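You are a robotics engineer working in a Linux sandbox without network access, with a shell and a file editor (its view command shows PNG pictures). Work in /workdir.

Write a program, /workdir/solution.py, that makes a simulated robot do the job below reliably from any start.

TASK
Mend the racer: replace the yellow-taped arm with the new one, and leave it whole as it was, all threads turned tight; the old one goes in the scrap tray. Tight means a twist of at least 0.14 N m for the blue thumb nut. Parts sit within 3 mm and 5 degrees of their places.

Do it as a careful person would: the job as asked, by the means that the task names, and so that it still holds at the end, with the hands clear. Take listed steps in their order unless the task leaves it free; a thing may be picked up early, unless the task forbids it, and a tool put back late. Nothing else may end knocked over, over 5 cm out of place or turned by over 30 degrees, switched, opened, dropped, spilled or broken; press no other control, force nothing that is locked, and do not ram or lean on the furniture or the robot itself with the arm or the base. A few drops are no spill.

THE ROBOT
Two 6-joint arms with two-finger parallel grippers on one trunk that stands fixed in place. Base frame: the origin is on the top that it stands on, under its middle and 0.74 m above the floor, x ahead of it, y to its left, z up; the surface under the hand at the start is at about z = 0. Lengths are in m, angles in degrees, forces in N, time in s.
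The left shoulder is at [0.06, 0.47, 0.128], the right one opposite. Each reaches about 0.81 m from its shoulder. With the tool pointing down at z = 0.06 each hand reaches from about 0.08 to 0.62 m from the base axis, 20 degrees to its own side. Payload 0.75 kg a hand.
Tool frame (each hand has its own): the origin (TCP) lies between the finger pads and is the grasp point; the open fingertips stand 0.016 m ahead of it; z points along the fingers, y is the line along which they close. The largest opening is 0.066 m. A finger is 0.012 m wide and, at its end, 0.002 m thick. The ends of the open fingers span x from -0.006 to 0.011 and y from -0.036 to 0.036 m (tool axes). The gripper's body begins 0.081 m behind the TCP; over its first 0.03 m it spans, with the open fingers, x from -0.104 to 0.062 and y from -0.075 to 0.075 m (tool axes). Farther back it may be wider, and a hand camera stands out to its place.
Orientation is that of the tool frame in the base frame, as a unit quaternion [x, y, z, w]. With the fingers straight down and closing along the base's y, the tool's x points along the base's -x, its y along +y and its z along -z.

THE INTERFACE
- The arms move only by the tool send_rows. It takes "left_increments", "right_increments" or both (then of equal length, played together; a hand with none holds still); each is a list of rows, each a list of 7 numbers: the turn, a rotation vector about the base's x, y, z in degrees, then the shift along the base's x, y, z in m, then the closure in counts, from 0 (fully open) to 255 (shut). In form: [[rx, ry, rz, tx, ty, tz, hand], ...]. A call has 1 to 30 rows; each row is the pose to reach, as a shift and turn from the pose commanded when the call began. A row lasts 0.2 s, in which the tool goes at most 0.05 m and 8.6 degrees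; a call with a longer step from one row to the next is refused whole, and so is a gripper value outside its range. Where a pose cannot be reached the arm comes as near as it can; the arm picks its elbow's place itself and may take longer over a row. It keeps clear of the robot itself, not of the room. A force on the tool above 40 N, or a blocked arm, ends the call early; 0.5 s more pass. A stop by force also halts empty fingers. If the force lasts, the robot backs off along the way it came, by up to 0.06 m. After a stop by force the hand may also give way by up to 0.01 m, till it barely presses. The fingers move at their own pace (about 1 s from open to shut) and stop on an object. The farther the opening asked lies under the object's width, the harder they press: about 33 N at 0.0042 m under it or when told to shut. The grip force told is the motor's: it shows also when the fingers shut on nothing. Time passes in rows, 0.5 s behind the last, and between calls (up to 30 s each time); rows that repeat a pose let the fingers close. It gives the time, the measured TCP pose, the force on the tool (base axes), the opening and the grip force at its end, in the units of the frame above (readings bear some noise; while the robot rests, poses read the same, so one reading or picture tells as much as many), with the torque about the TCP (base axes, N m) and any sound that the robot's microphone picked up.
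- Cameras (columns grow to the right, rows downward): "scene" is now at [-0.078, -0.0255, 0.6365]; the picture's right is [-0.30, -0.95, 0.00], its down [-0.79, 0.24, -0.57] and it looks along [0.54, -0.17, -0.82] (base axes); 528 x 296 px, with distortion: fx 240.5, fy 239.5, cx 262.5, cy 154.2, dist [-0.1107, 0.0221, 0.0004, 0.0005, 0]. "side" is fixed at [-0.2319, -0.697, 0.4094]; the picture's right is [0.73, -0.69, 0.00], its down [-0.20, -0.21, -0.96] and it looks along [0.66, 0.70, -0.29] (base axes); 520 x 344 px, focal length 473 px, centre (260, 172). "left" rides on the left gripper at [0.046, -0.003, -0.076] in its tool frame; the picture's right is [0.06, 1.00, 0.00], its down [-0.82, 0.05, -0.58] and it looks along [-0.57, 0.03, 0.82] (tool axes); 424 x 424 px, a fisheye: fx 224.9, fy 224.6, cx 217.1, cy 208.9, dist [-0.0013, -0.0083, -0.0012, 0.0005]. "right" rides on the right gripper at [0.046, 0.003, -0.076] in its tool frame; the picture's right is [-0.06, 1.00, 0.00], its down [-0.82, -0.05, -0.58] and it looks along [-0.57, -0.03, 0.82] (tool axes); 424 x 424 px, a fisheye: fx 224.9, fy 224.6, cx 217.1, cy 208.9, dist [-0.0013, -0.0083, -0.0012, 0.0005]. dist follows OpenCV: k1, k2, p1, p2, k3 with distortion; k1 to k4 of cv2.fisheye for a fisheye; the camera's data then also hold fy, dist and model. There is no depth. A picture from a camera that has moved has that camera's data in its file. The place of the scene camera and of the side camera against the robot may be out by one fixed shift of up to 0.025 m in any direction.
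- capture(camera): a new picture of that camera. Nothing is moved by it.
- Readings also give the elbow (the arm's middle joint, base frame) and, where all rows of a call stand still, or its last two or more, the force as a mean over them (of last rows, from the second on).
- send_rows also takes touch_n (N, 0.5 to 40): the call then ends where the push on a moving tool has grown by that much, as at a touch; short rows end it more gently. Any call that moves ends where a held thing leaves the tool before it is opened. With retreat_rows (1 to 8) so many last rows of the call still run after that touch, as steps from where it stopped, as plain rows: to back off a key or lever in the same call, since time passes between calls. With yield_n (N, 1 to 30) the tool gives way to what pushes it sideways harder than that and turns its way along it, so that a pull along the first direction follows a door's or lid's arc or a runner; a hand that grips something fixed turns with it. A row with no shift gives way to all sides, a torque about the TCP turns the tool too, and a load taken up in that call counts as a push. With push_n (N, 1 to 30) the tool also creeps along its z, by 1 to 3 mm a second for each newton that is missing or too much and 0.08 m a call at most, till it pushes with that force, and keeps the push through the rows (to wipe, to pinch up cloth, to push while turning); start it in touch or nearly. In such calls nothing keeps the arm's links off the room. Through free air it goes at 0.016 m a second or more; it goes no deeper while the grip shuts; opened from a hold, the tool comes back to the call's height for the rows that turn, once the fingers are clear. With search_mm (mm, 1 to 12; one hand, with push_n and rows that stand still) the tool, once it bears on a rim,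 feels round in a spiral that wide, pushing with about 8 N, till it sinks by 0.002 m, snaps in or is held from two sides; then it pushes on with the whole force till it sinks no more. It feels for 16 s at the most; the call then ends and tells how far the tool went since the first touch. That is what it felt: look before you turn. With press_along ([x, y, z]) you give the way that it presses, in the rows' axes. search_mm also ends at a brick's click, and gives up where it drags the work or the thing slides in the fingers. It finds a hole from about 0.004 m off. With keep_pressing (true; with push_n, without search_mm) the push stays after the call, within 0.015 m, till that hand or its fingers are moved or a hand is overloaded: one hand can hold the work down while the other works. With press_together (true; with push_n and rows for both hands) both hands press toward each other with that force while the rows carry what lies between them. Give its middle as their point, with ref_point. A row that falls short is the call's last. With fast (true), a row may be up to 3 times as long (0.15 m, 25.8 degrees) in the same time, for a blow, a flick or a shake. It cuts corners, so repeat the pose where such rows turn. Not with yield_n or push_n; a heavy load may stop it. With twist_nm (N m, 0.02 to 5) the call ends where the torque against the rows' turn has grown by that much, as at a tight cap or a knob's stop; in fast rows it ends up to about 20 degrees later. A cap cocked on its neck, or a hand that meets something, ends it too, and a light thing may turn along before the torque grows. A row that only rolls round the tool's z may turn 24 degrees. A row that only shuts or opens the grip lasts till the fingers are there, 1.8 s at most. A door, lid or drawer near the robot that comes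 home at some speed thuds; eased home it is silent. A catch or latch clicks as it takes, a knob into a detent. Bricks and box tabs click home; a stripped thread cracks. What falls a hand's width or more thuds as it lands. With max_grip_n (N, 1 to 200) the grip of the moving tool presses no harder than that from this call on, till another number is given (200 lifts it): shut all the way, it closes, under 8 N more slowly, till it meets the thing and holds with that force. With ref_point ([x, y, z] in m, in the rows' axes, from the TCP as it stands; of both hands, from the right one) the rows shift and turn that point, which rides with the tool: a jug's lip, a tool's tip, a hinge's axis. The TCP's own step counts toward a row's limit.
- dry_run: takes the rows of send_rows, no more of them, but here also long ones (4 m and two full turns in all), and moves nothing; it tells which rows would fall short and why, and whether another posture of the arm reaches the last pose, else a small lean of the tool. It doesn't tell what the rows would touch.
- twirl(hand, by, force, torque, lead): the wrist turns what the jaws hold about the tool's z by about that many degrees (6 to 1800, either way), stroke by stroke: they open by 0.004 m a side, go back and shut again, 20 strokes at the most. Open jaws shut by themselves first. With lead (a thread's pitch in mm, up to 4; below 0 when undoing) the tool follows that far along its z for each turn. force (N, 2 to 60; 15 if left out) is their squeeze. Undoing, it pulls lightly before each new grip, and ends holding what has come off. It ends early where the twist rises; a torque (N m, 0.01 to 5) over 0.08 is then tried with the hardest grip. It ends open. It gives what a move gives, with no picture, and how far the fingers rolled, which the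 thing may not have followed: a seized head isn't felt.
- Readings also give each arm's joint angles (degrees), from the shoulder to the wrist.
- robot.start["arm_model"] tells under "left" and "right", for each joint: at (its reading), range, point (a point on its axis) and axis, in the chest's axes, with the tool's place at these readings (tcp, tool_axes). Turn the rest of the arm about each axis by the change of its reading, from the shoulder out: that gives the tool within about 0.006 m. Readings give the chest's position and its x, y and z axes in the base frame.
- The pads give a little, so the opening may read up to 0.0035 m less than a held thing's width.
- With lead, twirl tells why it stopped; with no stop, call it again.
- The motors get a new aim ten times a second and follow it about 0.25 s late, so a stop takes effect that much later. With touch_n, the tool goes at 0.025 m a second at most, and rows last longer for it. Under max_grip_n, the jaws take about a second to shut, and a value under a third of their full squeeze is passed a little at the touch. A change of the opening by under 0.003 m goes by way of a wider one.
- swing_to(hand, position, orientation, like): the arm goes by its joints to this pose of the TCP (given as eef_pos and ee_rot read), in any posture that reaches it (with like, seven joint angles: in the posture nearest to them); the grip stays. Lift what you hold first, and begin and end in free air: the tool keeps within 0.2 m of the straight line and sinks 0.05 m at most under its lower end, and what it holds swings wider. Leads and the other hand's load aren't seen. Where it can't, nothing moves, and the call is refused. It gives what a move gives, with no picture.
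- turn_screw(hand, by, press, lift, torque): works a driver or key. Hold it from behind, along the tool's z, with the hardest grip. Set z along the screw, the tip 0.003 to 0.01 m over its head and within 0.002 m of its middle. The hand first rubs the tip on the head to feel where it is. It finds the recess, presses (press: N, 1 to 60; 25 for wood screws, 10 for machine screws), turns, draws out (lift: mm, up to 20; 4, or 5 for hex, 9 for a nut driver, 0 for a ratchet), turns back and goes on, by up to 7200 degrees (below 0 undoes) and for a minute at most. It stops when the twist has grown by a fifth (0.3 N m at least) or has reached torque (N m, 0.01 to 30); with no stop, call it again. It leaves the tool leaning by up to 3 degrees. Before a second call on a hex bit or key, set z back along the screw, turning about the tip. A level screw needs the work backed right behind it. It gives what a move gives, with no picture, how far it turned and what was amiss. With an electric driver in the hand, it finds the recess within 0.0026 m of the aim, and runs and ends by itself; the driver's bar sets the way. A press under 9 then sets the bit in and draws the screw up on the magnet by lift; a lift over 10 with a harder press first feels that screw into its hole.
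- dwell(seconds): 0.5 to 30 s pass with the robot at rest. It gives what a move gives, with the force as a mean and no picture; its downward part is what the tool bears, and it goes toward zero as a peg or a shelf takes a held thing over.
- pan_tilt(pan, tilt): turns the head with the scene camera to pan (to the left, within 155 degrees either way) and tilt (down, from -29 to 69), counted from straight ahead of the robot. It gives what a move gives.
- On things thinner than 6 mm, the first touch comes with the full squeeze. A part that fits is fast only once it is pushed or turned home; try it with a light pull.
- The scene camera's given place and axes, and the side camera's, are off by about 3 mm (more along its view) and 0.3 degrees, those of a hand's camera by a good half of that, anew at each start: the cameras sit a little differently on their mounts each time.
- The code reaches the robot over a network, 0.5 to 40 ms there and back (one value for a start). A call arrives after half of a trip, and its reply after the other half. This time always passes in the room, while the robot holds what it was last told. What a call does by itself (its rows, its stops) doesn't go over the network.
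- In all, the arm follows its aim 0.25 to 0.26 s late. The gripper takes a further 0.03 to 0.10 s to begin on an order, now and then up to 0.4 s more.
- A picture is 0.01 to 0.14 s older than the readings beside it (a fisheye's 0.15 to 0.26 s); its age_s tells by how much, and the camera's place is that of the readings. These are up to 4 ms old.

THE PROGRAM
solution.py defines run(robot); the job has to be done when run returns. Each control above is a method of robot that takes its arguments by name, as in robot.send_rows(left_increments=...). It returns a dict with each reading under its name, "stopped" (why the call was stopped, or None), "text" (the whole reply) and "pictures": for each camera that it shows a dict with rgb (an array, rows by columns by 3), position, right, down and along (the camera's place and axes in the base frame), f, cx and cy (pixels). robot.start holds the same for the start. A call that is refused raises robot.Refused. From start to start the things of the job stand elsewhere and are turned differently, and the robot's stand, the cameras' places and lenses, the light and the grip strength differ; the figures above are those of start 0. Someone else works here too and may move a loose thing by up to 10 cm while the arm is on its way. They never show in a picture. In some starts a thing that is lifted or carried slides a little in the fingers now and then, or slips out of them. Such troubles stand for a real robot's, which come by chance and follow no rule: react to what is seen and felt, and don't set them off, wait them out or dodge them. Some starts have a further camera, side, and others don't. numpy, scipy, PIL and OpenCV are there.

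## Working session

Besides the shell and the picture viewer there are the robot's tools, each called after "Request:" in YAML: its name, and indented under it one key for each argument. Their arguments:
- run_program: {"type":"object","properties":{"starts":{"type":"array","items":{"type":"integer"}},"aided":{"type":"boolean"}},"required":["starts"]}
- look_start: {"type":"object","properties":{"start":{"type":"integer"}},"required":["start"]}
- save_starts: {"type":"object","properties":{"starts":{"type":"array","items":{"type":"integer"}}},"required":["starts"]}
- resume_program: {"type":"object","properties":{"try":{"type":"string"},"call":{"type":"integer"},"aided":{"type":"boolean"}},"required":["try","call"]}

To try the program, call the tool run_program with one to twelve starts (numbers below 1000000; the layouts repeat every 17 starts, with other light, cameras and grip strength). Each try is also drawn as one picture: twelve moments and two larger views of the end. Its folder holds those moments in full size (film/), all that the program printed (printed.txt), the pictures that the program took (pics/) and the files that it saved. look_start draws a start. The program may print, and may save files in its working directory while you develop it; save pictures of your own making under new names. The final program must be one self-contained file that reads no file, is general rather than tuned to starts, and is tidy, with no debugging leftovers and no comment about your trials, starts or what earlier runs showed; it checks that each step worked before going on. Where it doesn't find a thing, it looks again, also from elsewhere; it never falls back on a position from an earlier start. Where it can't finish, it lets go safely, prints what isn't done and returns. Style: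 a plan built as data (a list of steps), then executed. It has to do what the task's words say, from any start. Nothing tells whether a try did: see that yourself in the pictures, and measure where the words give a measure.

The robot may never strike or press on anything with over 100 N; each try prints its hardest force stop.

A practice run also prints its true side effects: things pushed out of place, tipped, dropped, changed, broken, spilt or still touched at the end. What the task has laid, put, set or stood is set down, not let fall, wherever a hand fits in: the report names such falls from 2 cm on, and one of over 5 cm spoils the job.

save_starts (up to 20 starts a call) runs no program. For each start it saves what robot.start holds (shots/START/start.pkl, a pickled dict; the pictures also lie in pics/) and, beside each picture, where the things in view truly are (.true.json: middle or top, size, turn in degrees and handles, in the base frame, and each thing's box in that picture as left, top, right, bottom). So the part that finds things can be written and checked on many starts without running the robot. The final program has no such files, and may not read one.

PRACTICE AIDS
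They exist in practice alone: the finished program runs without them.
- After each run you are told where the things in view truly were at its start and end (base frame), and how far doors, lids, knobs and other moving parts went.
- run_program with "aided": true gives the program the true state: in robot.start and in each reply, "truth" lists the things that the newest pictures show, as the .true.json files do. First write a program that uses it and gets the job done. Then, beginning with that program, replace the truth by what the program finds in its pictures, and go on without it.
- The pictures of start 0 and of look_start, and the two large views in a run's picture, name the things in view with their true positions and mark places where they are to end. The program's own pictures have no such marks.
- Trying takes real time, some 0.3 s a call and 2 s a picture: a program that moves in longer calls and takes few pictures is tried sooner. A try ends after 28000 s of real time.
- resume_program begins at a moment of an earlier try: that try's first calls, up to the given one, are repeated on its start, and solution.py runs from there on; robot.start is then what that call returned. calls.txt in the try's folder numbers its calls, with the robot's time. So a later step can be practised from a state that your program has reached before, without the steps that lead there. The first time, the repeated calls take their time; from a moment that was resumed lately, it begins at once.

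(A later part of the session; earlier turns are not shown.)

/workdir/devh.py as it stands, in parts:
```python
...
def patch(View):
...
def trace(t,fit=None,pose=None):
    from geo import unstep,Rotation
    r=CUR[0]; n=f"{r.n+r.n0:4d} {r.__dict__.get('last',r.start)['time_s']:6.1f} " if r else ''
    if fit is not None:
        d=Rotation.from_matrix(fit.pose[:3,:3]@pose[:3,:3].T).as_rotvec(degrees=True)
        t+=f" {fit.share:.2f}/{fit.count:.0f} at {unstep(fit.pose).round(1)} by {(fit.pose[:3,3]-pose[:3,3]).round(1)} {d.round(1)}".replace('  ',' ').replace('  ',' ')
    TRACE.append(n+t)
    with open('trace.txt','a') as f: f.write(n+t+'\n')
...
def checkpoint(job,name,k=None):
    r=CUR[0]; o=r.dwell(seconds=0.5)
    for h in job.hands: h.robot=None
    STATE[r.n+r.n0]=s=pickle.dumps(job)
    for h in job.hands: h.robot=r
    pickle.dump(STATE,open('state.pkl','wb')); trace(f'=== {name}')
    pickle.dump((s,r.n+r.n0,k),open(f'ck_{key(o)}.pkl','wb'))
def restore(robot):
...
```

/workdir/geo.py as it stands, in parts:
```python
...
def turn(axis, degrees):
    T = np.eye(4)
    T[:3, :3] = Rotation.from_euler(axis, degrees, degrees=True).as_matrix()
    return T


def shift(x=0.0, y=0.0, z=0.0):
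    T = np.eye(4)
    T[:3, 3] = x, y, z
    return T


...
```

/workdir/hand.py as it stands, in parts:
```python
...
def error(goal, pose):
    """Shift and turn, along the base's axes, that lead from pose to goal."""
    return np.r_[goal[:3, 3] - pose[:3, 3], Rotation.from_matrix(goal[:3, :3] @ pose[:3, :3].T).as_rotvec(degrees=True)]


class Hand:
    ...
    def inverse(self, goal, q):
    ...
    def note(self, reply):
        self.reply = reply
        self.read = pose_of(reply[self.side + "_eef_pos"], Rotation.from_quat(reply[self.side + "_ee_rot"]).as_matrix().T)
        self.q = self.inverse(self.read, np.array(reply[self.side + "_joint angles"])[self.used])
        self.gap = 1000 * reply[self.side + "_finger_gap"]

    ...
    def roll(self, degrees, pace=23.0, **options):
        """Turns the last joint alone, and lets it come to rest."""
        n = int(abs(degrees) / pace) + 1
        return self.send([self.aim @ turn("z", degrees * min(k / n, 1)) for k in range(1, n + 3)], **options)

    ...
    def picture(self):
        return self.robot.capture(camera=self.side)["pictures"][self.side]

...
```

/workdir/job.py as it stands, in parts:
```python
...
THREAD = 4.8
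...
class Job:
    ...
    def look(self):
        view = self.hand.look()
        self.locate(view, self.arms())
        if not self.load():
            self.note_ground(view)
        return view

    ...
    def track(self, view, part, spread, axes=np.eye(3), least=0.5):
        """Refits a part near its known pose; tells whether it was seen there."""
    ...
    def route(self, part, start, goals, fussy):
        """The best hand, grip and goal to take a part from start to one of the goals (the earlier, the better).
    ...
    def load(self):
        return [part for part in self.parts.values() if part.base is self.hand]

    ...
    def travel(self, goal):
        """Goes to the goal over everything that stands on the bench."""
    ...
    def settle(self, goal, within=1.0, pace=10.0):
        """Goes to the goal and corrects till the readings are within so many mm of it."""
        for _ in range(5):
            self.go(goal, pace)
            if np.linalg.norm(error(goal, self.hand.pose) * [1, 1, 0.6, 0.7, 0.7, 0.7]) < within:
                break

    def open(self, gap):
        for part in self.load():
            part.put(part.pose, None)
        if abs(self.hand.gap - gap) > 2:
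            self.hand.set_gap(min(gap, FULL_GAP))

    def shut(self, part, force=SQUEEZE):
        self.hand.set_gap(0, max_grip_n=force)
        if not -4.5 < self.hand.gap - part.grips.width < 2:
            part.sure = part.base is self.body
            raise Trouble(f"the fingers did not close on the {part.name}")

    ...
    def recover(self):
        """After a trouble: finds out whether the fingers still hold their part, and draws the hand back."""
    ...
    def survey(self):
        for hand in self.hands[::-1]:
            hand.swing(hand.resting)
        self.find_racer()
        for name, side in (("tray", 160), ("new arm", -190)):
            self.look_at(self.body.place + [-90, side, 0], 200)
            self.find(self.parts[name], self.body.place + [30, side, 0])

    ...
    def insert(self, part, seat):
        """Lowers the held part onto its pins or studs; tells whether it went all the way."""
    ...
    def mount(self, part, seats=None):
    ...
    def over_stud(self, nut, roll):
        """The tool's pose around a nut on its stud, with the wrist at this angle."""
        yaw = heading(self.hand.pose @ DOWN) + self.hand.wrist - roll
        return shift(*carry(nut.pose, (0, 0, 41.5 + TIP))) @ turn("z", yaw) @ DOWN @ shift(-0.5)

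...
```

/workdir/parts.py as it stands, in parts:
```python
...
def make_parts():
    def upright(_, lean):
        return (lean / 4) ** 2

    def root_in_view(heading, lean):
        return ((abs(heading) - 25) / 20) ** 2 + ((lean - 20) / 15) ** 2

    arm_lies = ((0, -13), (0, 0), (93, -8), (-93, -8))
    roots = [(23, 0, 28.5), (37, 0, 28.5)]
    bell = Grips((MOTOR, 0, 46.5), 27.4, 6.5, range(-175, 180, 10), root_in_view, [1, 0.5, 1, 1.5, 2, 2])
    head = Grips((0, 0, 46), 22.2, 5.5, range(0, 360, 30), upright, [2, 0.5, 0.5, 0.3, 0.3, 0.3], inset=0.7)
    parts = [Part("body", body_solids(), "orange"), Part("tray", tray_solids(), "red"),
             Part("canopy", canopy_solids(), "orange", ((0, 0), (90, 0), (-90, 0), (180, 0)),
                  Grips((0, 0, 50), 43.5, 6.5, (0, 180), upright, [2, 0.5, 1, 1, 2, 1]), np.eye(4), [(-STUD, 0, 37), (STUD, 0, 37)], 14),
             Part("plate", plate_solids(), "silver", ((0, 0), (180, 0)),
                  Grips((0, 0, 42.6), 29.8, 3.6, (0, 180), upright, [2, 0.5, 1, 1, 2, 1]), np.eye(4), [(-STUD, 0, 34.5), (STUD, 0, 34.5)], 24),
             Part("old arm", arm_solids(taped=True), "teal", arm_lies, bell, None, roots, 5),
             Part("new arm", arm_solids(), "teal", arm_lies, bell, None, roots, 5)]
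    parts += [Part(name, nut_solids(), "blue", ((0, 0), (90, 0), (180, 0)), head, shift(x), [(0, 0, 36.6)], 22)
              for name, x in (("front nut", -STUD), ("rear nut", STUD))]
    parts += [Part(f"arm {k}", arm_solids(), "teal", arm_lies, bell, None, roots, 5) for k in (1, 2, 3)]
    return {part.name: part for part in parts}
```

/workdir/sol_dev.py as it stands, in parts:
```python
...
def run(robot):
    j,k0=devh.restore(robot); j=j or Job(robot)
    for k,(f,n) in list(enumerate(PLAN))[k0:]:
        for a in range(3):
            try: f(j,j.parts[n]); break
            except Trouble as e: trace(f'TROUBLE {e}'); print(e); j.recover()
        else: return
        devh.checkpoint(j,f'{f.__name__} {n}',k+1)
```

```bash
cd /workdir; ls runs/021_start0 | head -30; cat > /tmp/a.py <<'E'
import pickle,sys
sys.path.insert(0,'/workdir')
L=pickle.load(open('/workdir/runs/021_start0/log.pkl','rb'))
S=[e for e in L if e['kind']=='shot']
for t in S[-1]['truth']: print(t)
for e in S[-22:]:
    for t in e['truth']:
        if 'nut' in t.get('name',''): print(e['tag'],{k:v for k,v in t.items() if k not in('box',)})
E
python3 /tmp/a.py | cut -c1-220 | head -70
```

```text
calls.txt
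ck_414.9_0.334_-0.103_0.119_0.229_0.400_0.253.pkl
ck_483.5_0.337_-0.106_0.112_0.229_0.400_0.253.pkl
ck_547.3_0.334_-0.102_0.117_0.229_0.400_0.253.pkl
ck_719.5_0.284_-0.135_0.061_0.229_0.400_0.253.pkl
ck_720.5_0.284_-0.135_0.061_0.229_0.400_0.253.pkl
ck_798.1_0.279_-0.127_0.062_0.229_0.400_0.253.pkl
film
film.png
fits.pkl
log.pkl
pics
printed.txt
solution.py
state.pkl
trace.txt
{'name': 'arm', 'centre': [0.377, -0.172, 0.038], 'size': [0.102, 0.03, 0.057], 'yaw': -45.0, 'tilt': 0, 'foot_top_z': [0.009, 0.066]}
{'name': 'arm', 'centre': [0.377, -0.077, 0.038], 'size': [0.102, 0.03, 0.057], 'yaw': 47.0, 'tilt': 0, 'foot_top_z': [0.009, 0.066]}
{'name': 'arm', 'centre': [0.283, -0.077, 0.038], 'size': [0.102, 0.03, 0.057], 'yaw': 134.0, 'tilt': 0, 'foot_top_z': [0.009, 0.066]}
{'name': 'arm', 'centre': [0.282, -0.172, 0.038], 'size': [0.102, 0.03, 0.057], 'yaw': -136.0, 'tilt': 0, 'foot_top_z': [0.009, 0.066]}
{'name': 'silver clamp plate', 'centre': [0.33, -0.125, 0.042], 'size': [0.044, 0.116, 0.014], 'yaw': -90.0, 'tilt': 1, 'foot_top_z': [0.034, 0.049]}
{'name': 'blue thumb nut', 'centre': [0.286, -0.124, 0.043], 'size': [0.022, 0.021, 0.014], 'yaw': -159.0, 'tilt': 0, 'foot_top_z': [0.036, 0.05]}
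{'name': 'blue thumb nut', 'centre': [0.272, 0.006, 0.016], 'size': [0.022, 0.021, 0.014], 'yaw': -56.0, 'tilt': 0, 'foot_top_z': [0.009, 0.023]}
{'name': 'orange canopy', 'centre': [0.319, -0.272, 0.023], 'size': [0.044, 0.124, 0.027], 'yaw': -90.0, 'tilt': 0, 'foot_top_z': [0.009, 0.036]}
{'name': 'yellow-taped arm', 'centre': [0.422, 0.074, 0.034], 'size': [0.102, 0.03, 0.057], 'yaw': -102.0, 'tilt': 13, 'foot_top_z': [-0.006, 0.073]}
{'name': 'scrap', 'top': [0.42, 0.08, 0.013], 'size': [0.164, 0.074], 'yaw': -90.0}
{'name': 'racer body', 'centre': [0.334, -0.125, 0.034], 'size': [0.066, 0.196, 0.05], 'yaw': -90.0, 'tilt': 0, 'foot_top_z': [0.009, 0.059]}
{'name': 'green repair board', 'centre': [0.33, -0.125, 0.014], 'size': [0.6, 0.28, 0.028], 'yaw': -90.0, 'tilt': 0, 'foot_top_z': [0.0, 0.028]}
{'name': 'scrap tray', 'centre': [0.42, 0.08, 0.023], 'size': [0.17, 0.08, 0.028], 'yaw': -90.0, 'tilt': 0, 'foot_top_z': [0.009, 0.037]}
{'name': 'landing pad', 'centre': [0.366, 0.37, 0.001], 'corners': [[0.208, 0.537, 0.001], [0.205, 0.21, 0.001], [0.535, 0.212, 0.001], [0.53, 0.425, 0.01]], 'top_z': 0.012, 'own_corners': [[0.208, 0.537, 0.001], [0.205,
{'name': 'racer leaflet', 'centre': [0.608, -0.134, 0.133], 'size': [0.42, 0.193, 0.265], 'yaw': -91.0, 'tilt': 0, 'foot_top_z': [0.0, 0.265]}
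c398 {'name': 'blue thumb nut', 'centre': [0.287, -0.125, 0.058], 'size': [0.022, 0.021, 0.014], 'yaw': -54.0, 'tilt': 1, 'foot_top_z': [0.051, 0.065]}
c398 {'name': 'blue thumb nut', 'centre': [0.272, 0.006, 0.016], 'size': [0.022, 0.021, 0.014], 'yaw': -56.0, 'tilt': 0, 'foot_top_z': [0.009, 0.023]}
c400 {'name': 'blue thumb nut', 'centre': [0.286, -0.126, 0.051], 'size': [0.022, 0.021, 0.014], 'yaw': -54.0, 'tilt': 1, 'foot_top_z': [0.043, 0.058]}
c400 {'name': 'blue thumb nut', 'centre': [0.272, 0.006, 0.016], 'size': [0.022, 0.021, 0.014], 'yaw': -56.0, 'tilt': 0, 'foot_top_z': [0.009, 0.023]}
c402 {'name': 'blue thumb nut', 'centre': [0.286, -0.125, 0.048], 'size': [0.022, 0.021, 0.014], 'yaw': -54.0, 'tilt': 0, 'foot_top_z': [0.041, 0.056]}
c402 {'name': 'blue thumb nut', 'centre': [0.272, 0.006, 0.016], 'size': [0.022, 0.021, 0.014], 'yaw': -56.0, 'tilt': 0, 'foot_top_z': [0.009, 0.023]}
c405 {'name': 'blue thumb nut', 'centre': [0.286, -0.125, 0.048], 'size': [0.022, 0.021, 0.014], 'yaw': -54.0, 'tilt': 0, 'foot_top_z': [0.041, 0.055]}
c405 {'name': 'blue thumb nut', 'centre': [0.272, 0.006, 0.016], 'size': [0.022, 0.021, 0.014], 'yaw': -56.0, 'tilt': 0, 'foot_top_z': [0.009, 0.023]}
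c407 {'name': 'blue thumb nut', 'centre': [0.286, -0.125, 0.048], 'size': [0.022, 0.021, 0.014], 'yaw': -54.0, 'tilt': 0, 'foot_top_z': [0.041, 0.055]}
c407 {'name': 'blue thumb nut', 'centre': [0.272, 0.006, 0.016], 'size': [0.022, 0.021, 0.014], 'yaw': -56.0, 'tilt': 0, 'foot_top_z': [0.009, 0.023]}
c415 {'name': 'blue thumb nut', 'centre': [0.286, -0.125, 0.048], 'size': [0.022, 0.021, 0.014], 'yaw': -54.0, 'tilt': 0, 'foot_top_z': [0.041, 0.055]}
c415 {'name': 'blue thumb nut', 'centre': [0.272, 0.006, 0.016], 'size': [0.022, 0.021, 0.014], 'yaw': -56.0, 'tilt': 0, 'foot_top_z': [0.009, 0.023]}
c421 {'name': 'blue thumb nut', 'centre': [0.286, -0.124, 0.048], 'size': [0.022, 0.021, 0.014], 'yaw': -11.0, 'tilt': 0, 'foot_top_z': [0.041, 0.055]}
c421 {'name': 'blue thumb nut', 'centre': [0.272, 0.006, 0.016], 'size': [0.022, 0.021, 0.014], 'yaw': -56.0, 'tilt': 0, 'foot_top_z': [0.009, 0.023]}
c423 {'name': 'blue thumb nut', 'centre': [0.285, -0.125, 0.048], 'size': [0.022, 0.021, 0.014], 'yaw': -9.0, 'tilt': 0, 'foot_top_z': [0.041, 0.055]}
c423 {'name': 'blue thumb nut', 'centre': [0.272, 0.006, 0.016], 'size': [0.022, 0.021, 0.014], 'yaw': -56.0, 'tilt': 0, 'foot_top_z': [0.009, 0.023]}
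c431 {'name': 'blue thumb nut', 'centre': [0.286, -0.124, 0.047], 'size': [0.022, 0.021, 0.014], 'yaw': 42.0, 'tilt': 0, 'foot_top_z': [0.04, 0.054]}
c431 {'name': 'blue thumb nut', 'centre': [0.272, 0.006, 0.016], 'size': [0.022, 0.021, 0.014], 'yaw': -56.0, 'tilt': 0, 'foot_top_z': [0.009, 0.023]}
c433 {'name': 'blue thumb nut', 'centre': [0.286, -0.124, 0.047], 'size': [0.022, 0.021, 0.014], 'yaw': 42.0, 'tilt': 0, 'foot_top_z': [0.04, 0.054]}
c433 {'name': 'blue thumb nut', 'centre': [0.272, 0.006, 0.016], 'size': [0.022, 0.021, 0.014], 'yaw': -56.0, 'tilt': 0, 'foot_top_z': [0.009, 0.023]}
c438 {'name': 'blue thumb nut', 'centre': [0.286, -0.124, 0.046], 'size': [0.022, 0.021, 0.014], 'yaw': 79.0, 'tilt': 0, 'foot_top_z': [0.039, 0.053]}
c438 {'name': 'blue thumb nut', 'centre': [0.272, 0.006, 0.016], 'size': [0.022, 0.021, 0.014], 'yaw': -56.0, 'tilt': 0, 'foot_top_z': [0.009, 0.023]}
c440 {'name': 'blue thumb nut', 'centre': [0.286, -0.124, 0.046], 'size': [0.022, 0.021, 0.014], 'yaw': 79.0, 'tilt': 0, 'foot_top_z': [0.039, 0.053]}
c440 {'name': 'blue thumb nut', 'centre': [0.272, 0.006, 0.016], 'size': [0.022, 0.021, 0.014], 'yaw': -56.0, 'tilt': 0, 'foot_top_z': [0.009, 0.023]}
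c445 {'name': 'blue thumb nut', 'centre': [0.286, -0.125, 0.045], 'size': [0.022, 0.021, 0.014], 'yaw': 116.0, 'tilt': 0, 'foot_top_z': [0.038, 0.052]}
c445 {'name': 'blue thumb nut', 'centre': [0.272, 0.006, 0.016], 'size': [0.022, 0.021, 0.014], 'yaw': -56.0, 'tilt': 0, 'foot_top_z': [0.009, 0.023]}
c447 {'name': 'blue thumb nut', 'centre': [0.286, -0.125, 0.045], 'size': [0.022, 0.021, 0.014], 'yaw': 116.0, 'tilt': 0, 'foot_top_z': [0.038, 0.052]}
c447 {'name': 'blue thumb nut', 'centre': [0.272, 0.006, 0.016], 'size': [0.022, 0.021, 0.014], 'yaw': -56.0, 'tilt': 0, 'foot_top_z': [0.009, 0.023]}
c454 {'name': 'blue thumb nut', 'centre': [0.286, -0.125, 0.045], 'size': [0.022, 0.021, 0.014], 'yaw': 154.0, 'tilt': 0, 'foot_top_z': [0.038, 0.052]}
c454 {'name': 'blue thumb nut', 'centre': [0.272, 0.006, 0.016], 'size': [0.022, 0.021, 0.014], 'yaw': -56.0, 'tilt': 0, 'foot_top_z': [0.009, 0.023]}
c456 {'name': 'blue thumb nut', 'centre': [0.285, -0.125, 0.045], 'size': [0.022, 0.021, 0.014], 'yaw': 154.0, 'tilt': 0, 'foot_top_z': [0.038, 0.052]}
c456 {'name': 'blue thumb nut', 'centre': [0.272, 0.006, 0.016], 'size': [0.022, 0.021, 0.014], 'yaw': -56.0, 'tilt': 0, 'foot_top_z': [0.009, 0.023]}
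c462 {'name': 'blue thumb nut', 'centre': [0.286, -0.124, 0.044], 'size': [0.022, 0.021, 0.014], 'yaw': -168.0, 'tilt': 0, 'foot_top_z': [0.037, 0.051]}
c462 {'name': 'blue thumb nut', 'centre': [0.272, 0.006, 0.016], 'size': [0.022, 0.021, 0.014], 'yaw': -56.0, 'tilt': 0, 'foot_top_z': [0.009, 0.023]}
c464 {'name': 'blue thumb nut', 'centre': [0.286, -0.125, 0.044], 'size': [0.022, 0.021, 0.014], 'yaw': -167.0, 'tilt': 0, 'foot_top_z': [0.037, 0.051]}
c464 {'name': 'blue thumb nut', 'centre': [0.272, 0.006, 0.016], 'size': [0.022, 0.021, 0.014], 'yaw': -56.0, 'tilt': 0, 'foot_top_z': [0.009, 0.023]}
c469 {'name': 'blue thumb nut', 'centre': [0.286, -0.124, 0.043], 'size': [0.022, 0.021, 0.014], 'yaw': -126.0, 'tilt': 0, 'foot_top_z': [0.036, 0.05]}
c469 {'name': 'blue thumb nut', 'centre': [0.272, 0.006, 0.016], 'size': [0.022, 0.021, 0.014], 'yaw': -56.0, 'tilt': 0, 'foot_top_z': [0.009, 0.023]}
c471 {'name': 'blue thumb nut', 'centre': [0.285, -0.125, 0.043], 'size': [0.022, 0.021, 0.014], 'yaw': -125.0, 'tilt': 0, 'foot_top_z': [0.036, 0.05]}
c471 {'name': 'blue thumb nut', 'centre': [0.272, 0.006, 0.016], 'size': [0.022, 0.021, 0.014], 'yaw': -56.0, 'tilt': 0, 'foot_top_z': [0.009, 0.023]}
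c476 {'name': 'blue thumb nut', 'centre': [0.286, -0.124, 0.043], 'size': [0.022, 0.021, 0.014], 'yaw': -159.0, 'tilt': 0, 'foot_top_z': [0.036, 0.05]}
c476 {'name': 'blue thumb nut', 'centre': [0.272, 0.006, 0.016], 'size': [0.022, 0.021, 0.014], 'yaw': -56.0, 'tilt': 0, 'foot_top_z': [0.009, 0.023]}
c480 {'name': 'blue thumb nut', 'centre': [0.286, -0.124, 0.043], 'size': [0.022, 0.021, 0.014], 'yaw': -159.0, 'tilt': 0, 'foot_top_z': [0.036, 0.05]}
c480 {'name': 'blue thumb nut', 'centre': [0.272, 0.006, 0.016], 'size': [0.022, 0.021, 0.014], 'yaw': -56.0, 'tilt': 0, 'foot_top_z': [0.009, 0.023]}
```

```bash
cd /workdir; cat > solution.py <<'E'
import sys; sys.path.insert(0,'/workdir')
from job import *
import devh
devh.patch(View)
def mz(h): return h.reply[h.side+'_moment'][2]
def tn(j,nut):
    t=devh.CUR[0].truth or []
    t=[x for x in t if 'nut' in x['name']]
    t=min(t,key=lambda x:np.linalg.norm(np.array(x['centre'])*1000-nut.place))
    return t['yaw'],t['centre'][2]
def put(j,nut):
    j.mount(nut,[nut.seat@shift(z=THREAD)@turn('z',a) for a in range(0,360,90)]); h=j.hand
    h.roll(-h.wrist); j.look(); j.settle(j.over_stud(nut,0)@shift(z=-12),1.5); j.look(); j.settle(j.over_stud(nut,0),1.0)
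def tw(j,nut):
    h=j.hand
    for k in range(4):
        j.look(); trace(f'before {tn(j,nut)} {error(j.over_stud(nut,h.wrist),h.pose)} q {h.q}')
        r=h.robot.twirl(hand=h.side,by=900,force=12,torque=0.2,lead=0.8); h.note(r); h.aim=h.read
        trace(r['text'][:1500] if k==0 else '')
        v=j.look(); j.track(v,nut,[.1,.1,2,.1,.1,.1]); trace(f'after {tn(j,nut)} height {nut.local[2,3]:.2f} {error(j.over_stud(nut,h.wrist),h.pose)} q {h.q}')
PLAN=[(lambda j,_:j.survey(),'body'),(Job.park,'canopy'),(Job.unscrew,'front nut'),(Job.unscrew,'rear nut'),(Job.park,'plate'),(Job.scrap,'old arm'),
(Job.mount,'new arm'),(Job.mount,'plate'),(put,'front nut'),(tw,'front nut')]
@devh.guard
def run(robot):
    j,k0=devh.restore(robot); j=j or Job(robot)
    for k,(f,n) in list(enumerate(PLAN))[k0:]:
        for a in range(3):
            try: f(j,j.parts[n]); break
            except Trouble as e: trace(f'TROUBLE {e}'); print(e); j.recover()
        else: return
        devh.checkpoint(j,f'{f.__name__} {n}',k+1)
E
grep -n "dwell" runs/021_start0/calls.txt
```

```text
32:32 61.5 s dwell
52:52 88.9 s dwell
116:116 200.9 s dwell
176:176 306.1 s dwell
198:198 337.7 s dwell
244:244 414.9 s dwell
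301:301 483.5 s dwell
358:358 547.3 s dwell
477:477 719.5 s dwell
478:478 720.5 s dwell
541:541 798.1 s dwell
```

Request:
resume_program:
  try: "runs/021_start0"
  call: 358
  aided: true

```text
start 0: the program ran to its end; ended at 854 s after 133 calls; force stops 0; side effects: rq base is still touched; picture: runs/022_start0/film.png
truly, at the start (base frame, m): arm middle [0.377, -0.172, 0.038], turned -45.0 degrees; arm middle [0.377, -0.077, 0.038], turned 45.0 degrees; arm middle [0.283, -0.078, 0.038], turned 135.0 degrees; arm middle [0.386, -0.367, 0.03], turned 39.0 degrees; silver clamp plate middle [0.33, -0.125, 0.041], turned -90.0 degrees; orange canopy middle [0.33, -0.125, 0.051], turned -90.0 degrees; yellow-taped arm middle [0.283, -0.172, 0.038], turned -135.0 degrees; scrap top [0.42, 0.08, 0.013], turned -90.0 degrees; scrap tray middle [0.42, 0.08, 0.023], turned -90.0 degrees; racer body middle [0.334, -0.125, 0.034], turned -90.0 degrees; green repair board middle [0.33, -0.125, 0.014], turned -90.0 degrees; racer leaflet middle [0.608, -0.134, 0.133], turned -91.0 degrees; landing pad middle [0.366, 0.37, 0.001], its own corners [[0.208, 0.537, 0.001], [0.205, 0.21, 0.001], [0.535, 0.212, 0.001], [0.425, 0.393, 0.001]], 88% lying open; grey wire reel middle [0.699, 0.265, 0.377], turned 90.0 degrees
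truly, at the end (base frame, m): arm middle [0.377, -0.172, 0.038], turned -46.0 degrees; arm middle [0.377, -0.077, 0.038], turned 45.0 degrees; arm middle [0.283, -0.077, 0.038], turned 135.0 degrees; arm middle [0.279, -0.165, 0.038], turned -125.0 degrees; silver clamp plate middle [0.33, -0.124, 0.041], turned -90.0 degrees; blue thumb nut middle [0.286, -0.125, 0.046], turned 160.0 degrees; blue thumb nut middle [0.272, 0.006, 0.016], turned -56.0 degrees; orange canopy middle [0.319, -0.272, 0.023], turned -90.0 degrees; yellow-taped arm middle [0.43, 0.072, 0.044], turned -116.0 degrees; scrap top [0.42, 0.08, 0.013], turned -90.0 degrees; racer body middle [0.334, -0.125, 0.034], turned -90.0 degrees; green repair board middle [0.33, -0.125, 0.014], turned -90.0 degrees; scrap tray middle [0.42, 0.08, 0.023], turned -90.0 degrees; landing pad middle [0.366, 0.37, 0.001], its own corners [[0.208, 0.537, 0.001], [0.205, 0.21, 0.001], [0.535, 0.212, 0.001], [0.425, 0.393, 0.001]], 88% lying open; racer leaflet middle [0.608, -0.134, 0.133], turned -91.0 degrees
```

```bash
cd /workdir; sed -n '/restored/,$p' runs/022_start0/trace.txt | grep -v "body \|miss\|beside" | cut -c1-330 | tail -70
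```

```text
 421  611.2 front nut 0.93/25 at [ 292.1 -130.7 25. -0. -0.6 -1.3] by [-0. -0. 0.] [ 0. -0. -0.]
 423  612.8 front nut 0.89/24 at [ 291.1 -132.3 24.9 -0.4 -0.5 -1.1] by [ 0. -0. 0.] [-0. -0. -0.]
 425  614.3 front nut 0.89/25 at [ 291.6 -131.6 25.9 -0.3 -0.4 -1. ] by [0. 0. 0.] [-0. -0. -0.]
 427  616.3 front nut 1.00/25 at [ 291.9 -133.1 15.3 -1.3 0.2 -1.2] by [ 0. -0. -0.] [-0. -0. -0.]
 429  618.0 front nut 1.00/27 at [ 292.6 -131.9 14.5 0. -0.5 -1.4] by [-0. -0. 0.] [ 0. -0. -0.]
 431  620.0 front nut 1.00/29 at [ 292. -131.6 10.2 0.2 -0.5 -1.1] by [ 0.1 -0.1 -0. ] [-0. -0. -0.]
 433  621.6 front nut 0.78/21 at [ 293.4 -129.5 36.3 0.6 -0.8 -1.5] by [ 0.1 -0. 0. ] [ 0. -0. -0.]
 435  623.6 front nut 0.96/25 at [ 291.4 -131.6 23.1 -0.1 -0.1 -1.1] by [0. 0. 0.] [-0. -0. -0.]
 437  625.2 front nut 1.00/25 at [ 292.3 -129.7 24.1 0.2 -0.2 -1.6] by [ 0. 0. -0.] [-0. -0. -0.]
 439  626.8 front nut 0.96/26 at [ 290.5 -132. 24. -0.4 0.1 -1.5] by [ 0. -0. 0.] [-0. -0. -0.]
 441  628.4 front nut 0.89/24 at [ 291.4 -132.7 23.9 -0.4 -0.1 -1.3] by [-0. -0. 0.] [-0. -0. -0.]
 443  629.9 front nut 0.96/26 at [ 291.2 -131.4 24.5 -0.2 -0.1 -1.4] by [ 0. 0. -0.] [-0. -0. -0.]
 445  631.9 front nut 1.00/25 at [ 291.1 -133. 15.6 -1.1 0.6 -1.6] by [ 0. -0. -0.] [-0. -0. -0.]
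 447  633.7 front nut 1.00/29 at [ 292.3 -131.8 13.6 0.2 -0.5 -1.3] by [-0. -0. 0.] [-0. -0. -0.]
 449  635.7 front nut 1.00/30 at [ 291.8 -131.8 10.2 0.3 -0.4 -1.7] by [-0. -0. 0.] [-0. -0. -0.]
 451  637.6 front nut 0.99/29 at [ 291.5 -131.4 6.1 0.4 -0.5 -1.3] by [ 0.3 -0.6 -0.2] [-0. -0. -0.]
 453  639.4 front nut 0.90/24 at [ 292.9 -129.5 35.1 0.3 -0.5 -1.5] by [0. 0. 0.] [-0. -0. -0.]
 455  641.6 front nut 0.92/24 at [ 289.2 -132. 23.7 -0.1 0. -1.1] by [ 0. 0. -0.] [-0. -0. -0.]
 457  643.2 front nut 0.93/25 at [ 292. -131.3 23.8 0. -0.6 -1.2] by [-0. -0. 0.] [-0. -0. -0.]
 459  645.2 front nut 1.00/28 at [ 290.9 -132.9 16. -0.7 0.1 -1.2] by [-0. -0. 0.] [-0. -0. -0.]
 461  647.0 front nut 1.00/29 at [ 290.8 -132.2 11.2 0.2 -0.2 -1.1] by [-0. 0. 0.] [-0. -0. -0.]
 463  648.8 front nut 0.99/29 at [ 291.4 -132.1 6.4 -0.2 -0.1 -1.3] by [ 0. -0. -0.] [-0. -0. -0.]
 465  650.6 front nut 0.98/29 at [ 291.5 -131.5 4.8 0.2 -0.2 -1.2] by [ 0.2 -0.5 -0.5] [-0. -0. -0.]
 468  653.6 front nut 0.96/38 at [ 291.2 -131.1 3.8 0.3 -0.4 -1.3] by [-0.3 0.4 -1. ] [ 0. -0.2 -0.1]
 478  666.9 === put front nut
 479  666.9 before (-59.0, 0.048) [-0.54  0.54 -0.01  0.25  0.09 -0.  ] q [55.69 16.36 99.96  3.31 63.2  -0.14]
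 480  742.3 ! twirl ['fingers rolled: 510.0', 'strokes: 4', 'stopped: the grip shut on nothing']
 480  742.3 time_s: 742.3
left_eef_pos: [0.2288, 0.4004, 0.2526]
left_ee_rot: [-0.001, 1.0, -0.002, 0.005]
left_force: [0.6, -0.1, 1.0]
left_mean force: [0.05, -0.02, 0.04]
left_moment: [-0.05, -0.01, -0.01]
left_finger_gap: 0.066
left_grip_force: 0.0
left_joint angles: [22.5, -33.6, 0.0, 115.6, -0.1, 97.4, 22.6]
left_elbow: [-0.0456, 0.5135, 0.4102]
right_eef_pos: [0.2825, -0.121, 0.0741]
right_ee_rot: [0.719, -0.695, -0.028, -0.007]
right_force: [0.1, 2.1, 1.9]
right_mean force: [0.18, 1.24, 2.86]
right_moment: [-0.05, 0.04, 0.01]
right_finger_gap: 0.0031
right_grip_force: 14.1
right_joint angles: [56.0, 15.6, 0.0, 99.6, 3.4, 63.6, -37.5]
right_elbow: [0.1384, -0.3561, 0.3992]
chest position: [-0.0, 0.0001, 0.128]
chest axes: [[1.0, 0.0, 0.0], [0.0, 1.0, 0.0], [0.0, 0.0, 1.0]]
head pan, tilt: [-17.3, 55.4]
fingers rolled: 510.0
strokes: 4
stopped: the grip shut on nothing
 481  742.3 front nut 0.39/8 at [ 291.3 -130.8 7.9 0.1 -0. -1.3] by [-0. 0. 1.7] [-0. 0. 0.]
 481  742.3 after (166.0, 0.047) height 4.80 [ 0.46 -1.83 -7.48 -0.43  0.49  0.  ] q [ 56.02  15.51  99.68   3.34  63.55 -37.42]
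 482  742.3 before (166.0, 0.047) [ 0.46 -1.83 -7.48 -0.43  0.49  0.  ] q [ 56.02  15.51  99.68   3.34  63.55 -37.42]
 483  803.8 ! twirl ['fingers rolled: 497.0', 'strokes: 6']
 483  803.8 
 484  803.8 front nut 0.91/43 at [ 291.5 -132.  3.3 -0.3 0.1 -1.4] by [ 0.1 -0. -1.1] [ 0. 0. -0.]
 484  803.8 after (-133.0, 0.047) height 3.69 [ 0.34 -0.2  -8.24  0.19  0.04 -0.  ] q [ 55.7   15.65  99.92   3.41  63.85 152.77]
 485  803.8 before (-133.0, 0.047) [ 0.32 -0.24 -8.27  0.19  0.04 -0.  ] q [ 55.7   15.65  99.92   3.41  63.85 152.77]
 486  850.5 ! twirl ['fingers rolled: 62.0', 'strokes: 2', 'stopped: the grip shut on nothing']
 486  850.5 
 487  850.5 front nut 0.96/32 at [ 292. -131.5 3.1 0.1 -0.1 -1.7] by [ 0. 0.1 -0.9] [-0. 0. 0.]
 487  850.5 after (160.0, 0.046) height 2.79 [ -6.71  -2.28 -13.48   0.32   0.33   0.  ] q [55.14 16.39 97.73  3.09 65.31 49.35]
 488  850.5 before (160.0, 0.046) [ -6.64  -2.24 -13.5    0.32   0.33   0.  ] q [55.14 16.39 97.73  3.09 65.31 49.35]
 489  853.1 ! twirl ['fingers rolled: 0.0', 'strokes: 0', 'stopped: the jaws are shut, and hold nothing']
 489  853.1 
 490  853.1 front nut 0.97/32 at [ 291.9 -131.5 2.9 0.1 -0.1 -1.8] by [ 0. 0.1 -0.1] [-0. 0. 0.]
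 490  853.1 after (160.0, 0.046) height 2.69 [ -6.68  -2.21 -13.52   0.32   0.33   0.  ] q [55.14 16.38 97.78  3.09 65.28 49.35]
 491  854.3 === tw front nut
```

```bash
cd /workdir; cat > tt.py <<'E'
"""print truth changes over a run: tt.py run [name filter]"""
import pickle,sys,numpy as np
L=pickle.load(open(f'/workdir/runs/{sys.argv[1]}/log.pkl','rb'))
flt=sys.argv[2:] or ['']
seen=[]
for e in L:
    if e['kind']!='shot' or not e.get('truth'): continue
    out=[]
    for t in e['truth']:
        if 'centre' not in t or not any(f in t['name'] for f in flt): continue
        v=np.r_[np.array(t['centre'])*1000,t['yaw'],t.get('tilt',0)]
        old=[s for s in seen if s[0]==t['name']]
        if any(abs(s[1]-v).max()<=2.01 for s in old): continue
        seen.append((t['name'],v)); out.append(f"{t['name'][-10:]} {v.round().astype(int).tolist()}")
    if out: print(e['tag'],'; '.join(out))
E
python3 tt.py 022_start0 arm plate body | cut -c1-260; sed -n '/restored/,$p' runs/022_start0/trace.txt | grep "miss\|beside\|TROUB\|take\|!" | sed 's/  */ /g' | cut -c1-100 | head -80
```

```text
c363 arm [377, -173, 38, -45, 0]; arm [377, -78, 38, 45, 0]; arm [283, -78, 38, 135, 0]; arm [280, -173, 41, -127, 4]; lamp plate [330, -126, 46, -89, 8]; -taped arm [430, 72, 44, -116, 3]; racer body [334, -125, 34, -90, 0]
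c451 arm [279, -170, 41, -128, 8]; lamp plate [330, -123, 46, -90, 11]
c481 arm [278, -168, 38, -126, 0]; lamp plate [330, -126, 41, -90, 0]
c487 arm [279, -165, 38, -125, 0]
 358 546.9 take front nut right False [338.93 -41.52 30.27 0.28 0.67 -62.34] [ 291.98 -132.53 62.23 
 375 570.3 miss [[-2.3, -1.0, 28.8]] f [-1.8, -2.5, -0.7]
 375 570.3 beside [-3.25 -2.38]
 377 572.3 miss [[2.0, 1.6, 22.1]] f [0.2, 0.7, -1.7]
 377 572.3 beside [1.45 0.86]
 379 573.9 miss [[-0.6, -0.4, 22.4]] f [0.3, -0.1, -1.4]
 379 573.9 beside [-1.14 -1.19]
 381 575.5 miss [[0.6, -0.1, 22.7]] f [1.0, 2.0, -1.0]
 381 575.5 beside [ 0.04 -0.97]
 383 577.2 miss [[-0.2, -0.8, 22.8]] f [0.6, 2.3, -0.2]
 383 577.2 beside [-0.74 -1.67]
 385 578.8 miss [[1.3, 0.4, 24.8]] f [0.9, 0.8, -1.2]
 385 578.8 beside [ 0.6 -0.67]
 387 582.4 miss [[0.4, -2.0, 23.1]] f [-0.7, -0.4, -0.6]
 387 582.4 beside [-0.32 -2.81]
 389 584.0 miss [[2.2, 2.2, 25.0]] f [2.8, 1.9, -0.1]
 389 584.0 beside [1.27 1.21]
 391 585.8 miss [[-0.3, -0.9, 21.7]] f [-1.1, 0.0, -0.9]
 391 585.8 beside [-0.91 -1.56]
 393 587.4 miss [[-0.2, -0.6, 21.9]] f [-0.5, -0.7, -0.4]
 393 587.4 beside [-0.79 -1.29]
 395 588.9 miss [[-0.1, -0.4, 22.2]] f [0.2, -0.3, -0.4]
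 395 588.9 beside [-0.73 -1.08]
 397 590.5 miss [[0.0, -0.2, 22.4]] f [0.1, -0.4, -1.2]
 397 590.5 beside [-0.65 -0.92]
 399 592.1 miss [[0.0, -0.1, 22.5]] f [0.6, 0.1, -1.4]
 399 592.1 beside [-0.63 -0.82]
 401 593.7 miss [[0.7, 0.9, 22.7]] f [-0.3, -0.4, -0.3]
 401 593.7 beside [-0.03 0.11]
 403 595.8 miss [[-0.0, -1.3, 12.5]] f [1.2, -0.5, -0.3]
 405 597.5 miss [[0.6, -0.8, 10.4]] f [-0.8, -2.4, -0.6]
 407 599.6 miss [[0.3, -0.5, 6.4]] f [-1.8, -1.4, -0.1]
 409 601.2 miss [[3.4, 2.6, 34.2]] f [0.6, 1.3, 0.0]
 409 601.2 beside [1.83 0.89]
 411 603.4 miss [[-1.5, -0.1, 19.7]] f [-2.0, -0.3, -1.1]
 411 603.4 beside [-1.93 -0.57]
 413 605.0 miss [[0.6, -0.1, 19.6]] f [-1.0, -2.9, -1.4]
 413 605.0 beside [ 0.24 -0.5 ]
 415 606.5 miss [[0.1, 0.6, 20.3]] f [-1.5, -0.4, 0.5]
 415 606.5 beside [-0.38 0.07]
 417 608.1 miss [[0.7, 0.0, 20.4]] f [-0.5, -1.0, -0.1]
 417 608.1 beside [ 0.28 -0.49]
 419 609.6 miss [[0.1, 2.7, 21.3]] f [-0.2, -0.4, -0.5]
 419 609.6 beside [-0.46 2.09]
 421 611.2 miss [[0.9, 1.2, 20.9]] f [-0.7, 0.3, -0.7]
 421 611.2 beside [0.34 0.61]
 423 612.8 miss [[-0.3, 0.0, 21.0]] f [-1.1, -1.3, -0.9]
 423 612.8 beside [-0.79 -0.56]
 425 614.3 miss [[0.3, 0.3, 21.9]] f [-0.4, -0.9, -0.2]
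 425 614.3 beside [-0.34 -0.37]
 427 616.3 miss [[1.0, -0.4, 11.2]] f [-0.1, -0.1, -0.9]
 429 618.0 miss [[1.3, -0.2, 10.3]] f [0.5, -0.9, 1.2]
 431 620.0 miss [[0.8, 0.0, 6.1]] f [-3.4, -3.7, 0.9]
 433 621.6 miss [[1.4, 1.3, 32.0]] f [1.0, 3.0, -0.7]
 433 621.6 beside [-0.01 -0.23]
 435 623.6 miss [[-0.1, -0.3, 18.5]] f [-0.8, -1.7, -0.3]
 435 623.6 beside [-0.35 -0.63]
 437 625.2 miss [[0.7, 1.5, 19.7]] f [0.7, 0.1, -0.3]
 437 625.2 beside [0.31 1.11]
 439 626.8 miss [[0.0, 0.5, 19.9]] f [-1.0, -1.1, -1.5]
 439 626.8 beside [-0.39 0.05]
 441 628.4 miss [[0.5, -0.4, 19.7]] f [-1.4, -1.2, -0.9]
 441 628.4 beside [ 0.12 -0.79]
 443 629.9 miss [[0.4, 0.7, 20.3]] f [-1.0, -0.9, -1.4]
 443 629.9 beside [-0.01 0.19]
 445 631.9 miss [[0.5, -0.4, 11.4]] f [0.4, 1.2, -0.1]
 447 633.7 miss [[0.9, -0.3, 9.2]] f [0.3, -1.1, -0.8]
 449 635.7 miss [[0.7, -0.0, 6.0]] f [-2.5, -2.7, 1.2]
 451 637.6 miss [[0.5, -0.1, 2.1]] f [-2.0, -2.0, 0.2]
 453 639.4 miss [[1.1, 2.5, 31.0]] f [0.0, -0.3, -1.0]
 453 639.4 beside [-0.3 1. ]
 455 641.6 miss [[-1.3, 0.2, 19.7]] f [-1.5, -0.5, -0.6]
 455 641.6 beside [-1.7 -0.2]
 457 643.2 miss [[0.6, 0.3, 19.6]] f [0.0, -1.6, -1.0]
 457 643.2 beside [ 0.21 -0.09]
 459 645.2 miss [[-0.2, -0.7, 11.9]] f [0.3, 0.8, -0.4]
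 461 647.0 miss [[-0.4, -0.6, 6.7]] f [-0.4, 0.2, -0.5]
 463 648.8 miss [[0.4, -0.2, 2.1]] f [0.1, -0.4, -0.8]
 465 650.6 miss [[0.3, 0.1, 0.6]] f [-1.7, -2.7, 4.3]
 468 653.6 miss [[-0.1, 0.1, -0.8]] f [-1.2, -0.2, -1.3]
```

```bash
cd /workdir; cat > solution.py <<'E'
import sys; sys.path.insert(0,'/workdir')
from job import *
import devh
devh.patch(View)
def mz(h): return h.reply[h.side+'_moment'][2]
def tn(j,nut):
    j.hand.picture()
    t=devh.CUR[0].truth or []
    t=[x for x in t if 'nut' in x['name']]
    t=min(t,key=lambda x:np.linalg.norm(np.array(x['centre'])*1000-nut.place))
    return t['yaw']
def steps(j,nut,tag,ds):
    h=j.hand; C=[]; w=h.wrist
    for d in ds:
        h.roll(d); m=[mz(h)]
        for _ in range(3): h.note(h.robot.dwell(seconds=0.5)); m.append(mz(h))
        lag=h.sense*(h.inverse(h.aim,h.q)[5]-h.q[5])
        C.append(f"{h.wrist-w:.1f} lag {lag:.2f} mz {m[0]:.2f} {np.mean(m[1:]):.2f} yaw {tn(j,nut):.0f} gap {h.gap:.1f} e {error(j.over_stud(nut,h.wrist),h.pose)[:3].round(1)}")
        if h.gap<17: break
    trace(tag+f" grip {h.reply[h.side+'_grip_force']}\n"+'\n'.join(C))
def grab(j,nut,roll,force,inset=2.5):
    h=j.hand; j.open(nut.grips.width+7); h.roll(roll-h.wrist); j.look()
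    j.settle(j.over_stud(nut,roll)@shift(0.5-inset),0.8); j.shut(nut,force); trace(f'grab {error(j.over_stud(nut,roll),h.pose)[:3]} gap {h.gap:.1f} yaw {tn(j,nut)}')
def ex(j,nut):
    hand, grip, _ = j.route(nut, nut.pose, [nut.pose], True)
    j.travel(nut.pose @ grip @ shift(z=-25)); j.open(nut.grips.width+7); hand.roll(20-hand.wrist); j.look()
    j.settle(j.over_stud(nut,20)@shift(z=-12),1.5)
    grab(j,nut,20,200); steps(j,nut,'loosen',[-1]*4+[-2]*5+[-5]*8)
    grab(j,nut,20,200); steps(j,nut,'loosen',[-15]*4)
    grab(j,nut,-30,200); steps(j,nut,'tighten',[15]*4)
    grab(j,nut,-30,200); steps(j,nut,'tighten',[5]*14)
    grab(j,nut,-30,200); steps(j,nut,'tighten',[1]*4+[3]*6)
    j.open(30)
PLAN=[(lambda j,_:j.survey(),'body'),(Job.park,'canopy'),(ex,'front nut')]
@devh.guard
def run(robot):
    j,k0=devh.restore(robot); j=j or Job(robot)
    for k,(f,n) in list(enumerate(PLAN))[2:]:
        f(j,j.parts[n])
E

```

```text
(no output)
```

Request:
resume_program:
  try: "runs/015_start0"
  call: 52
  aided: true

```text
start 0: the program ran to its end; ended at 342 s after 289 calls; force stops 0; side effects: none; picture: runs/023_start0/film.png
truly, at the start (base frame, m): arm middle [0.377, -0.172, 0.038], turned -45.0 degrees; arm middle [0.377, -0.077, 0.038], turned 45.0 degrees; arm middle [0.283, -0.078, 0.038], turned 135.0 degrees; arm middle [0.386, -0.367, 0.03], turned 39.0 degrees; silver clamp plate middle [0.33, -0.125, 0.041], turned -90.0 degrees; orange canopy middle [0.33, -0.125, 0.051], turned -90.0 degrees; yellow-taped arm middle [0.283, -0.172, 0.038], turned -135.0 degrees; scrap top [0.42, 0.08, 0.013], turned -90.0 degrees; scrap tray middle [0.42, 0.08, 0.023], turned -90.0 degrees; racer body middle [0.334, -0.125,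 0.034], turned -90.0 degrees; green repair board middle [0.33, -0.125, 0.014], turned -90.0 degrees; racer leaflet middle [0.608, -0.134, 0.133], turned -91.0 degrees; landing pad middle [0.366, 0.37, 0.001], its own corners [[0.208, 0.537, 0.001], [0.205, 0.21, 0.001], [0.535, 0.212, 0.001], [0.425, 0.393, 0.001]], 88% lying open; grey wire reel middle [0.699, 0.265, 0.377], turned 90.0 degrees
truly, at the end (base frame, m): arm middle [0.376, -0.173, 0.038], turned -46.0 degrees; arm middle [0.377, -0.078, 0.038], turned 44.0 degrees; arm middle [0.283, -0.078, 0.038], turned 135.0 degrees; arm middle [0.386, -0.367, 0.03], turned 39.0 degrees; silver clamp plate middle [0.329, -0.125, 0.041], turned -91.0 degrees; blue thumb nut middle [0.285, -0.125, 0.044], turned -128.0 degrees; orange canopy middle [0.318, -0.272, 0.023], turned -90.0 degrees; yellow-taped arm middle [0.282, -0.173, 0.038], turned -134.0 degrees; scrap top [0.42, 0.08, 0.013], turned -90.0 degrees; racer body middle [0.334, -0.125, 0.034], turned -91.0 degrees; green repair board middle [0.33, -0.125, 0.014], turned -90.0 degrees; scrap tray middle [0.42, 0.08, 0.023], turned -90.0 degrees; landing pad middle [0.366, 0.37, 0.001], its own corners [[0.208, 0.537, 0.001], [0.205, 0.21, 0.001], [0.535, 0.212, 0.001], [0.425, 0.393, 0.001]], 88% lying open; racer leaflet middle [0.608, -0.134, 0.133], turned -91.0 degrees
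```

```bash
cd /workdir; sed -n '/restored/,$p' runs/023_start0/trace.txt | grep -v "body " | sed 's/  */ /g' | cut -c1-130 | tail -80
```

```text
 0 88.9 restored /workdir/runs/015_start0/ck_88.9_0.319_-0.270_0.069_0.229_0.400_0.253.pkl for 88.9_0.318_-0.270_0.069_0.229_0.400
 66 106.4 grab [-1.69 -1.42 0.88] gap 20.7 yaw -90.0
 151 178.3 loosen grip 32.6
-0.6 lag -0.40 mz -0.04 -0.06 yaw -89 gap 20.7 e [-1.7 -1.4 0.8]
-1.5 lag -0.46 mz -0.07 -0.08 yaw -88 gap 20.7 e [-1.6 -1.4 0.8]
-2.3 lag -0.69 mz -0.06 -0.04 yaw -88 gap 20.7 e [-1.6 -1.4 0.8]
-3.6 lag -0.39 mz -0.06 -0.07 yaw -86 gap 20.7 e [-1.6 -1.5 0.8]
-5.8 lag -0.18 mz -0.10 -0.06 yaw -84 gap 20.7 e [-1.5 -1.5 0.8]
-7.5 lag -0.47 mz -0.11 -0.06 yaw -82 gap 20.7 e [-1.5 -1.6 0.8]
-9.8 lag -0.12 mz -0.10 -0.08 yaw -80 gap 20.7 e [-1.5 -1.7 0.7]
-11.5 lag -0.43 mz -0.05 -0.05 yaw -78 gap 20.7 e [-1.4 -1.7 0.7]
-13.5 lag -0.48 mz -0.05 -0.05 yaw -76 gap 20.7 e [-1.4 -1.7 0.7]
-18.8 lag -0.12 mz -0.09 -0.05 yaw -71 gap 20.7 e [-0.9 -1.6 0.4]
-23.5 lag -0.41 mz -0.08 -0.05 yaw -66 gap 20.7 e [-0.6 -1.7 0.4]
-28.3 lag -0.58 mz -0.06 -0.09 yaw -62 gap 20.7 e [-0.5 -1.8 0.4]
-33.8 lag -0.08 mz -0.07 -0.07 yaw -56 gap 20.7 e [-0.5 -2.2 0.5]
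-38.6 lag -0.36 mz -0.09 -0.06 yaw -51 gap 20.7 e [-0.4 -2.3 0.5]
-43.6 lag -0.31 mz -0.06 -0.06 yaw -46 gap 20.7 e [-0.3 -2.2 0.4]
-48.7 lag -0.23 mz -0.07 -0.05 yaw -41 gap 20.7 e [-0.3 -2.3 0.4]
-53.2 lag -0.75 mz -0.07 -0.09 yaw -36 gap 20.7 e [-0.2 -2.3 0.4]
 157 183.7 grab [-1.58 -1.7 0.15] gap 20.0 yaw -37.0
 177 200.6 loosen grip 32.8
-14.9 lag -0.22 mz -0.08 -0.05 yaw -22 gap 20.0 e [-1.1 -1.7 0.1]
-29.6 lag -0.45 mz -0.09 -0.08 yaw -7 gap 20.0 e [-1. -1.9 -0.3]
-44.5 lag -0.61 mz -0.06 -0.07 yaw 8 gap 20.0 e [-0.3 -2.1 -0.3]
-59.6 lag -0.45 mz -0.10 -0.04 yaw 23 gap 20.0 e [-0.2 -2.1 -0.3]
 184 206.6 grab [-0.25 -2.02 -0.14] gap 20.6 yaw 23.0
 204 223.5 tighten grip 32.1
14.6 lag 0.36 mz 0.07 0.06 yaw 8 gap 20.6 e [-0.3 -1.9 -0.3]
29.5 lag 0.50 mz 0.02 0.07 yaw -7 gap 20.6 e [-0.8 -1.8 -0.3]
44.2 lag 0.70 mz 0.06 0.08 yaw -22 gap 20.6 e [-1.1 -1.5 -0.4]
59.5 lag 0.44 mz 0.06 0.06 yaw -37 gap 20.6 e [-1.4 -1.5 -0.4]
 210 228.5 grab [ 0.34 -2.45 -0.5 ] gap 21.0 yaw -37.0
 280 287.8 tighten grip 33.5
4.4 lag 0.48 mz 0.12 0.06 yaw -41 gap 21.0 e [ 0.2 -2.5 -0.4]
9.2 lag 0.61 mz 0.09 0.06 yaw -46 gap 21.0 e [ 0. -2.3 -0.5]
14.8 lag -0.02 mz 0.02 0.04 yaw -52 gap 21.0 e [-0.1 -2. -0.4]
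19.1 lag 0.69 mz 0.05 0.09 yaw -56 gap 21.0 e [-0.3 -1.8 -0.6]
23.9 lag 0.90 mz 0.10 0.10 yaw -61 gap 21.0 e [-0.5 -2.2 -0.5]
28.9 lag 0.94 mz 0.09 0.08 yaw -66 gap 21.0 e [-0.8 -2. -0.5]
34.7 lag 0.14 mz 0.08 0.05 yaw -72 gap 21.0 e [-0.8 -1.8 -0.5]
39.1 lag 0.69 mz 0.12 0.07 yaw -76 gap 21.0 e [-1. -1.8 -0.5]
44.0 lag 0.81 mz 0.10 0.08 yaw -81 gap 21.0 e [-1.1 -1.6 -0.5]
49.2 lag 0.59 mz 0.09 0.08 yaw -86 gap 21.0 e [-1.2 -1.5 -0.4]
54.3 lag 0.54 mz 0.10 0.05 yaw -91 gap 21.0 e [-1.3 -1.6 -0.3]
59.0 lag 0.79 mz 0.11 0.08 yaw -96 gap 21.0 e [-1.3 -1.4 -0.4]
64.3 lag 0.52 mz 0.14 0.10 yaw -101 gap 21.0 e [-1.4 -1.2 -0.3]
69.5 lag 0.34 mz 0.11 0.10 yaw -106 gap 21.0 e [-1.6 -1. -0.3]
 290 298.4 grab [-0.18 -3.17 -0.91] gap 20.8 yaw -106.0
 340 340.6 tighten grip 33.4
0.4 lag 0.49 mz 0.06 0.10 yaw -107 gap 20.8 e [-0.1 -3.1 -0.9]
1.8 lag 0.09 mz 0.08 0.06 yaw -108 gap 20.8 e [-0.1 -3.1 -0.9]
2.3 lag 0.60 mz 0.13 0.11 yaw -108 gap 20.8 e [-0.1 -3.1 -0.9]
3.1 lag 0.81 mz 0.11 0.09 yaw -109 gap 20.8 e [-0.1 -3.1 -0.9]
6.3 lag 0.58 mz 0.14 0.08 yaw -112 gap 20.8 e [-0.1 -3. -0.8]
9.6 lag 0.23 mz 0.13 0.09 yaw -116 gap 20.8 e [-0.2 -3. -0.8]
12.2 lag 0.71 mz 0.13 0.11 yaw -118 gap 20.8 e [-0.3 -2.9 -0.8]
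15.4 lag 0.50 mz 0.13 0.10 yaw -121 gap 20.8 e [-0.3 -2.8 -0.8]
18.2 lag 0.67 mz 0.15 0.10 yaw -124 gap 20.8 e [-0.4 -2.8 -0.8]
21.5 lag 0.33 mz 0.16 0.11 yaw -128 gap 20.8 e [-0.6 -2.7 -0.8]
```

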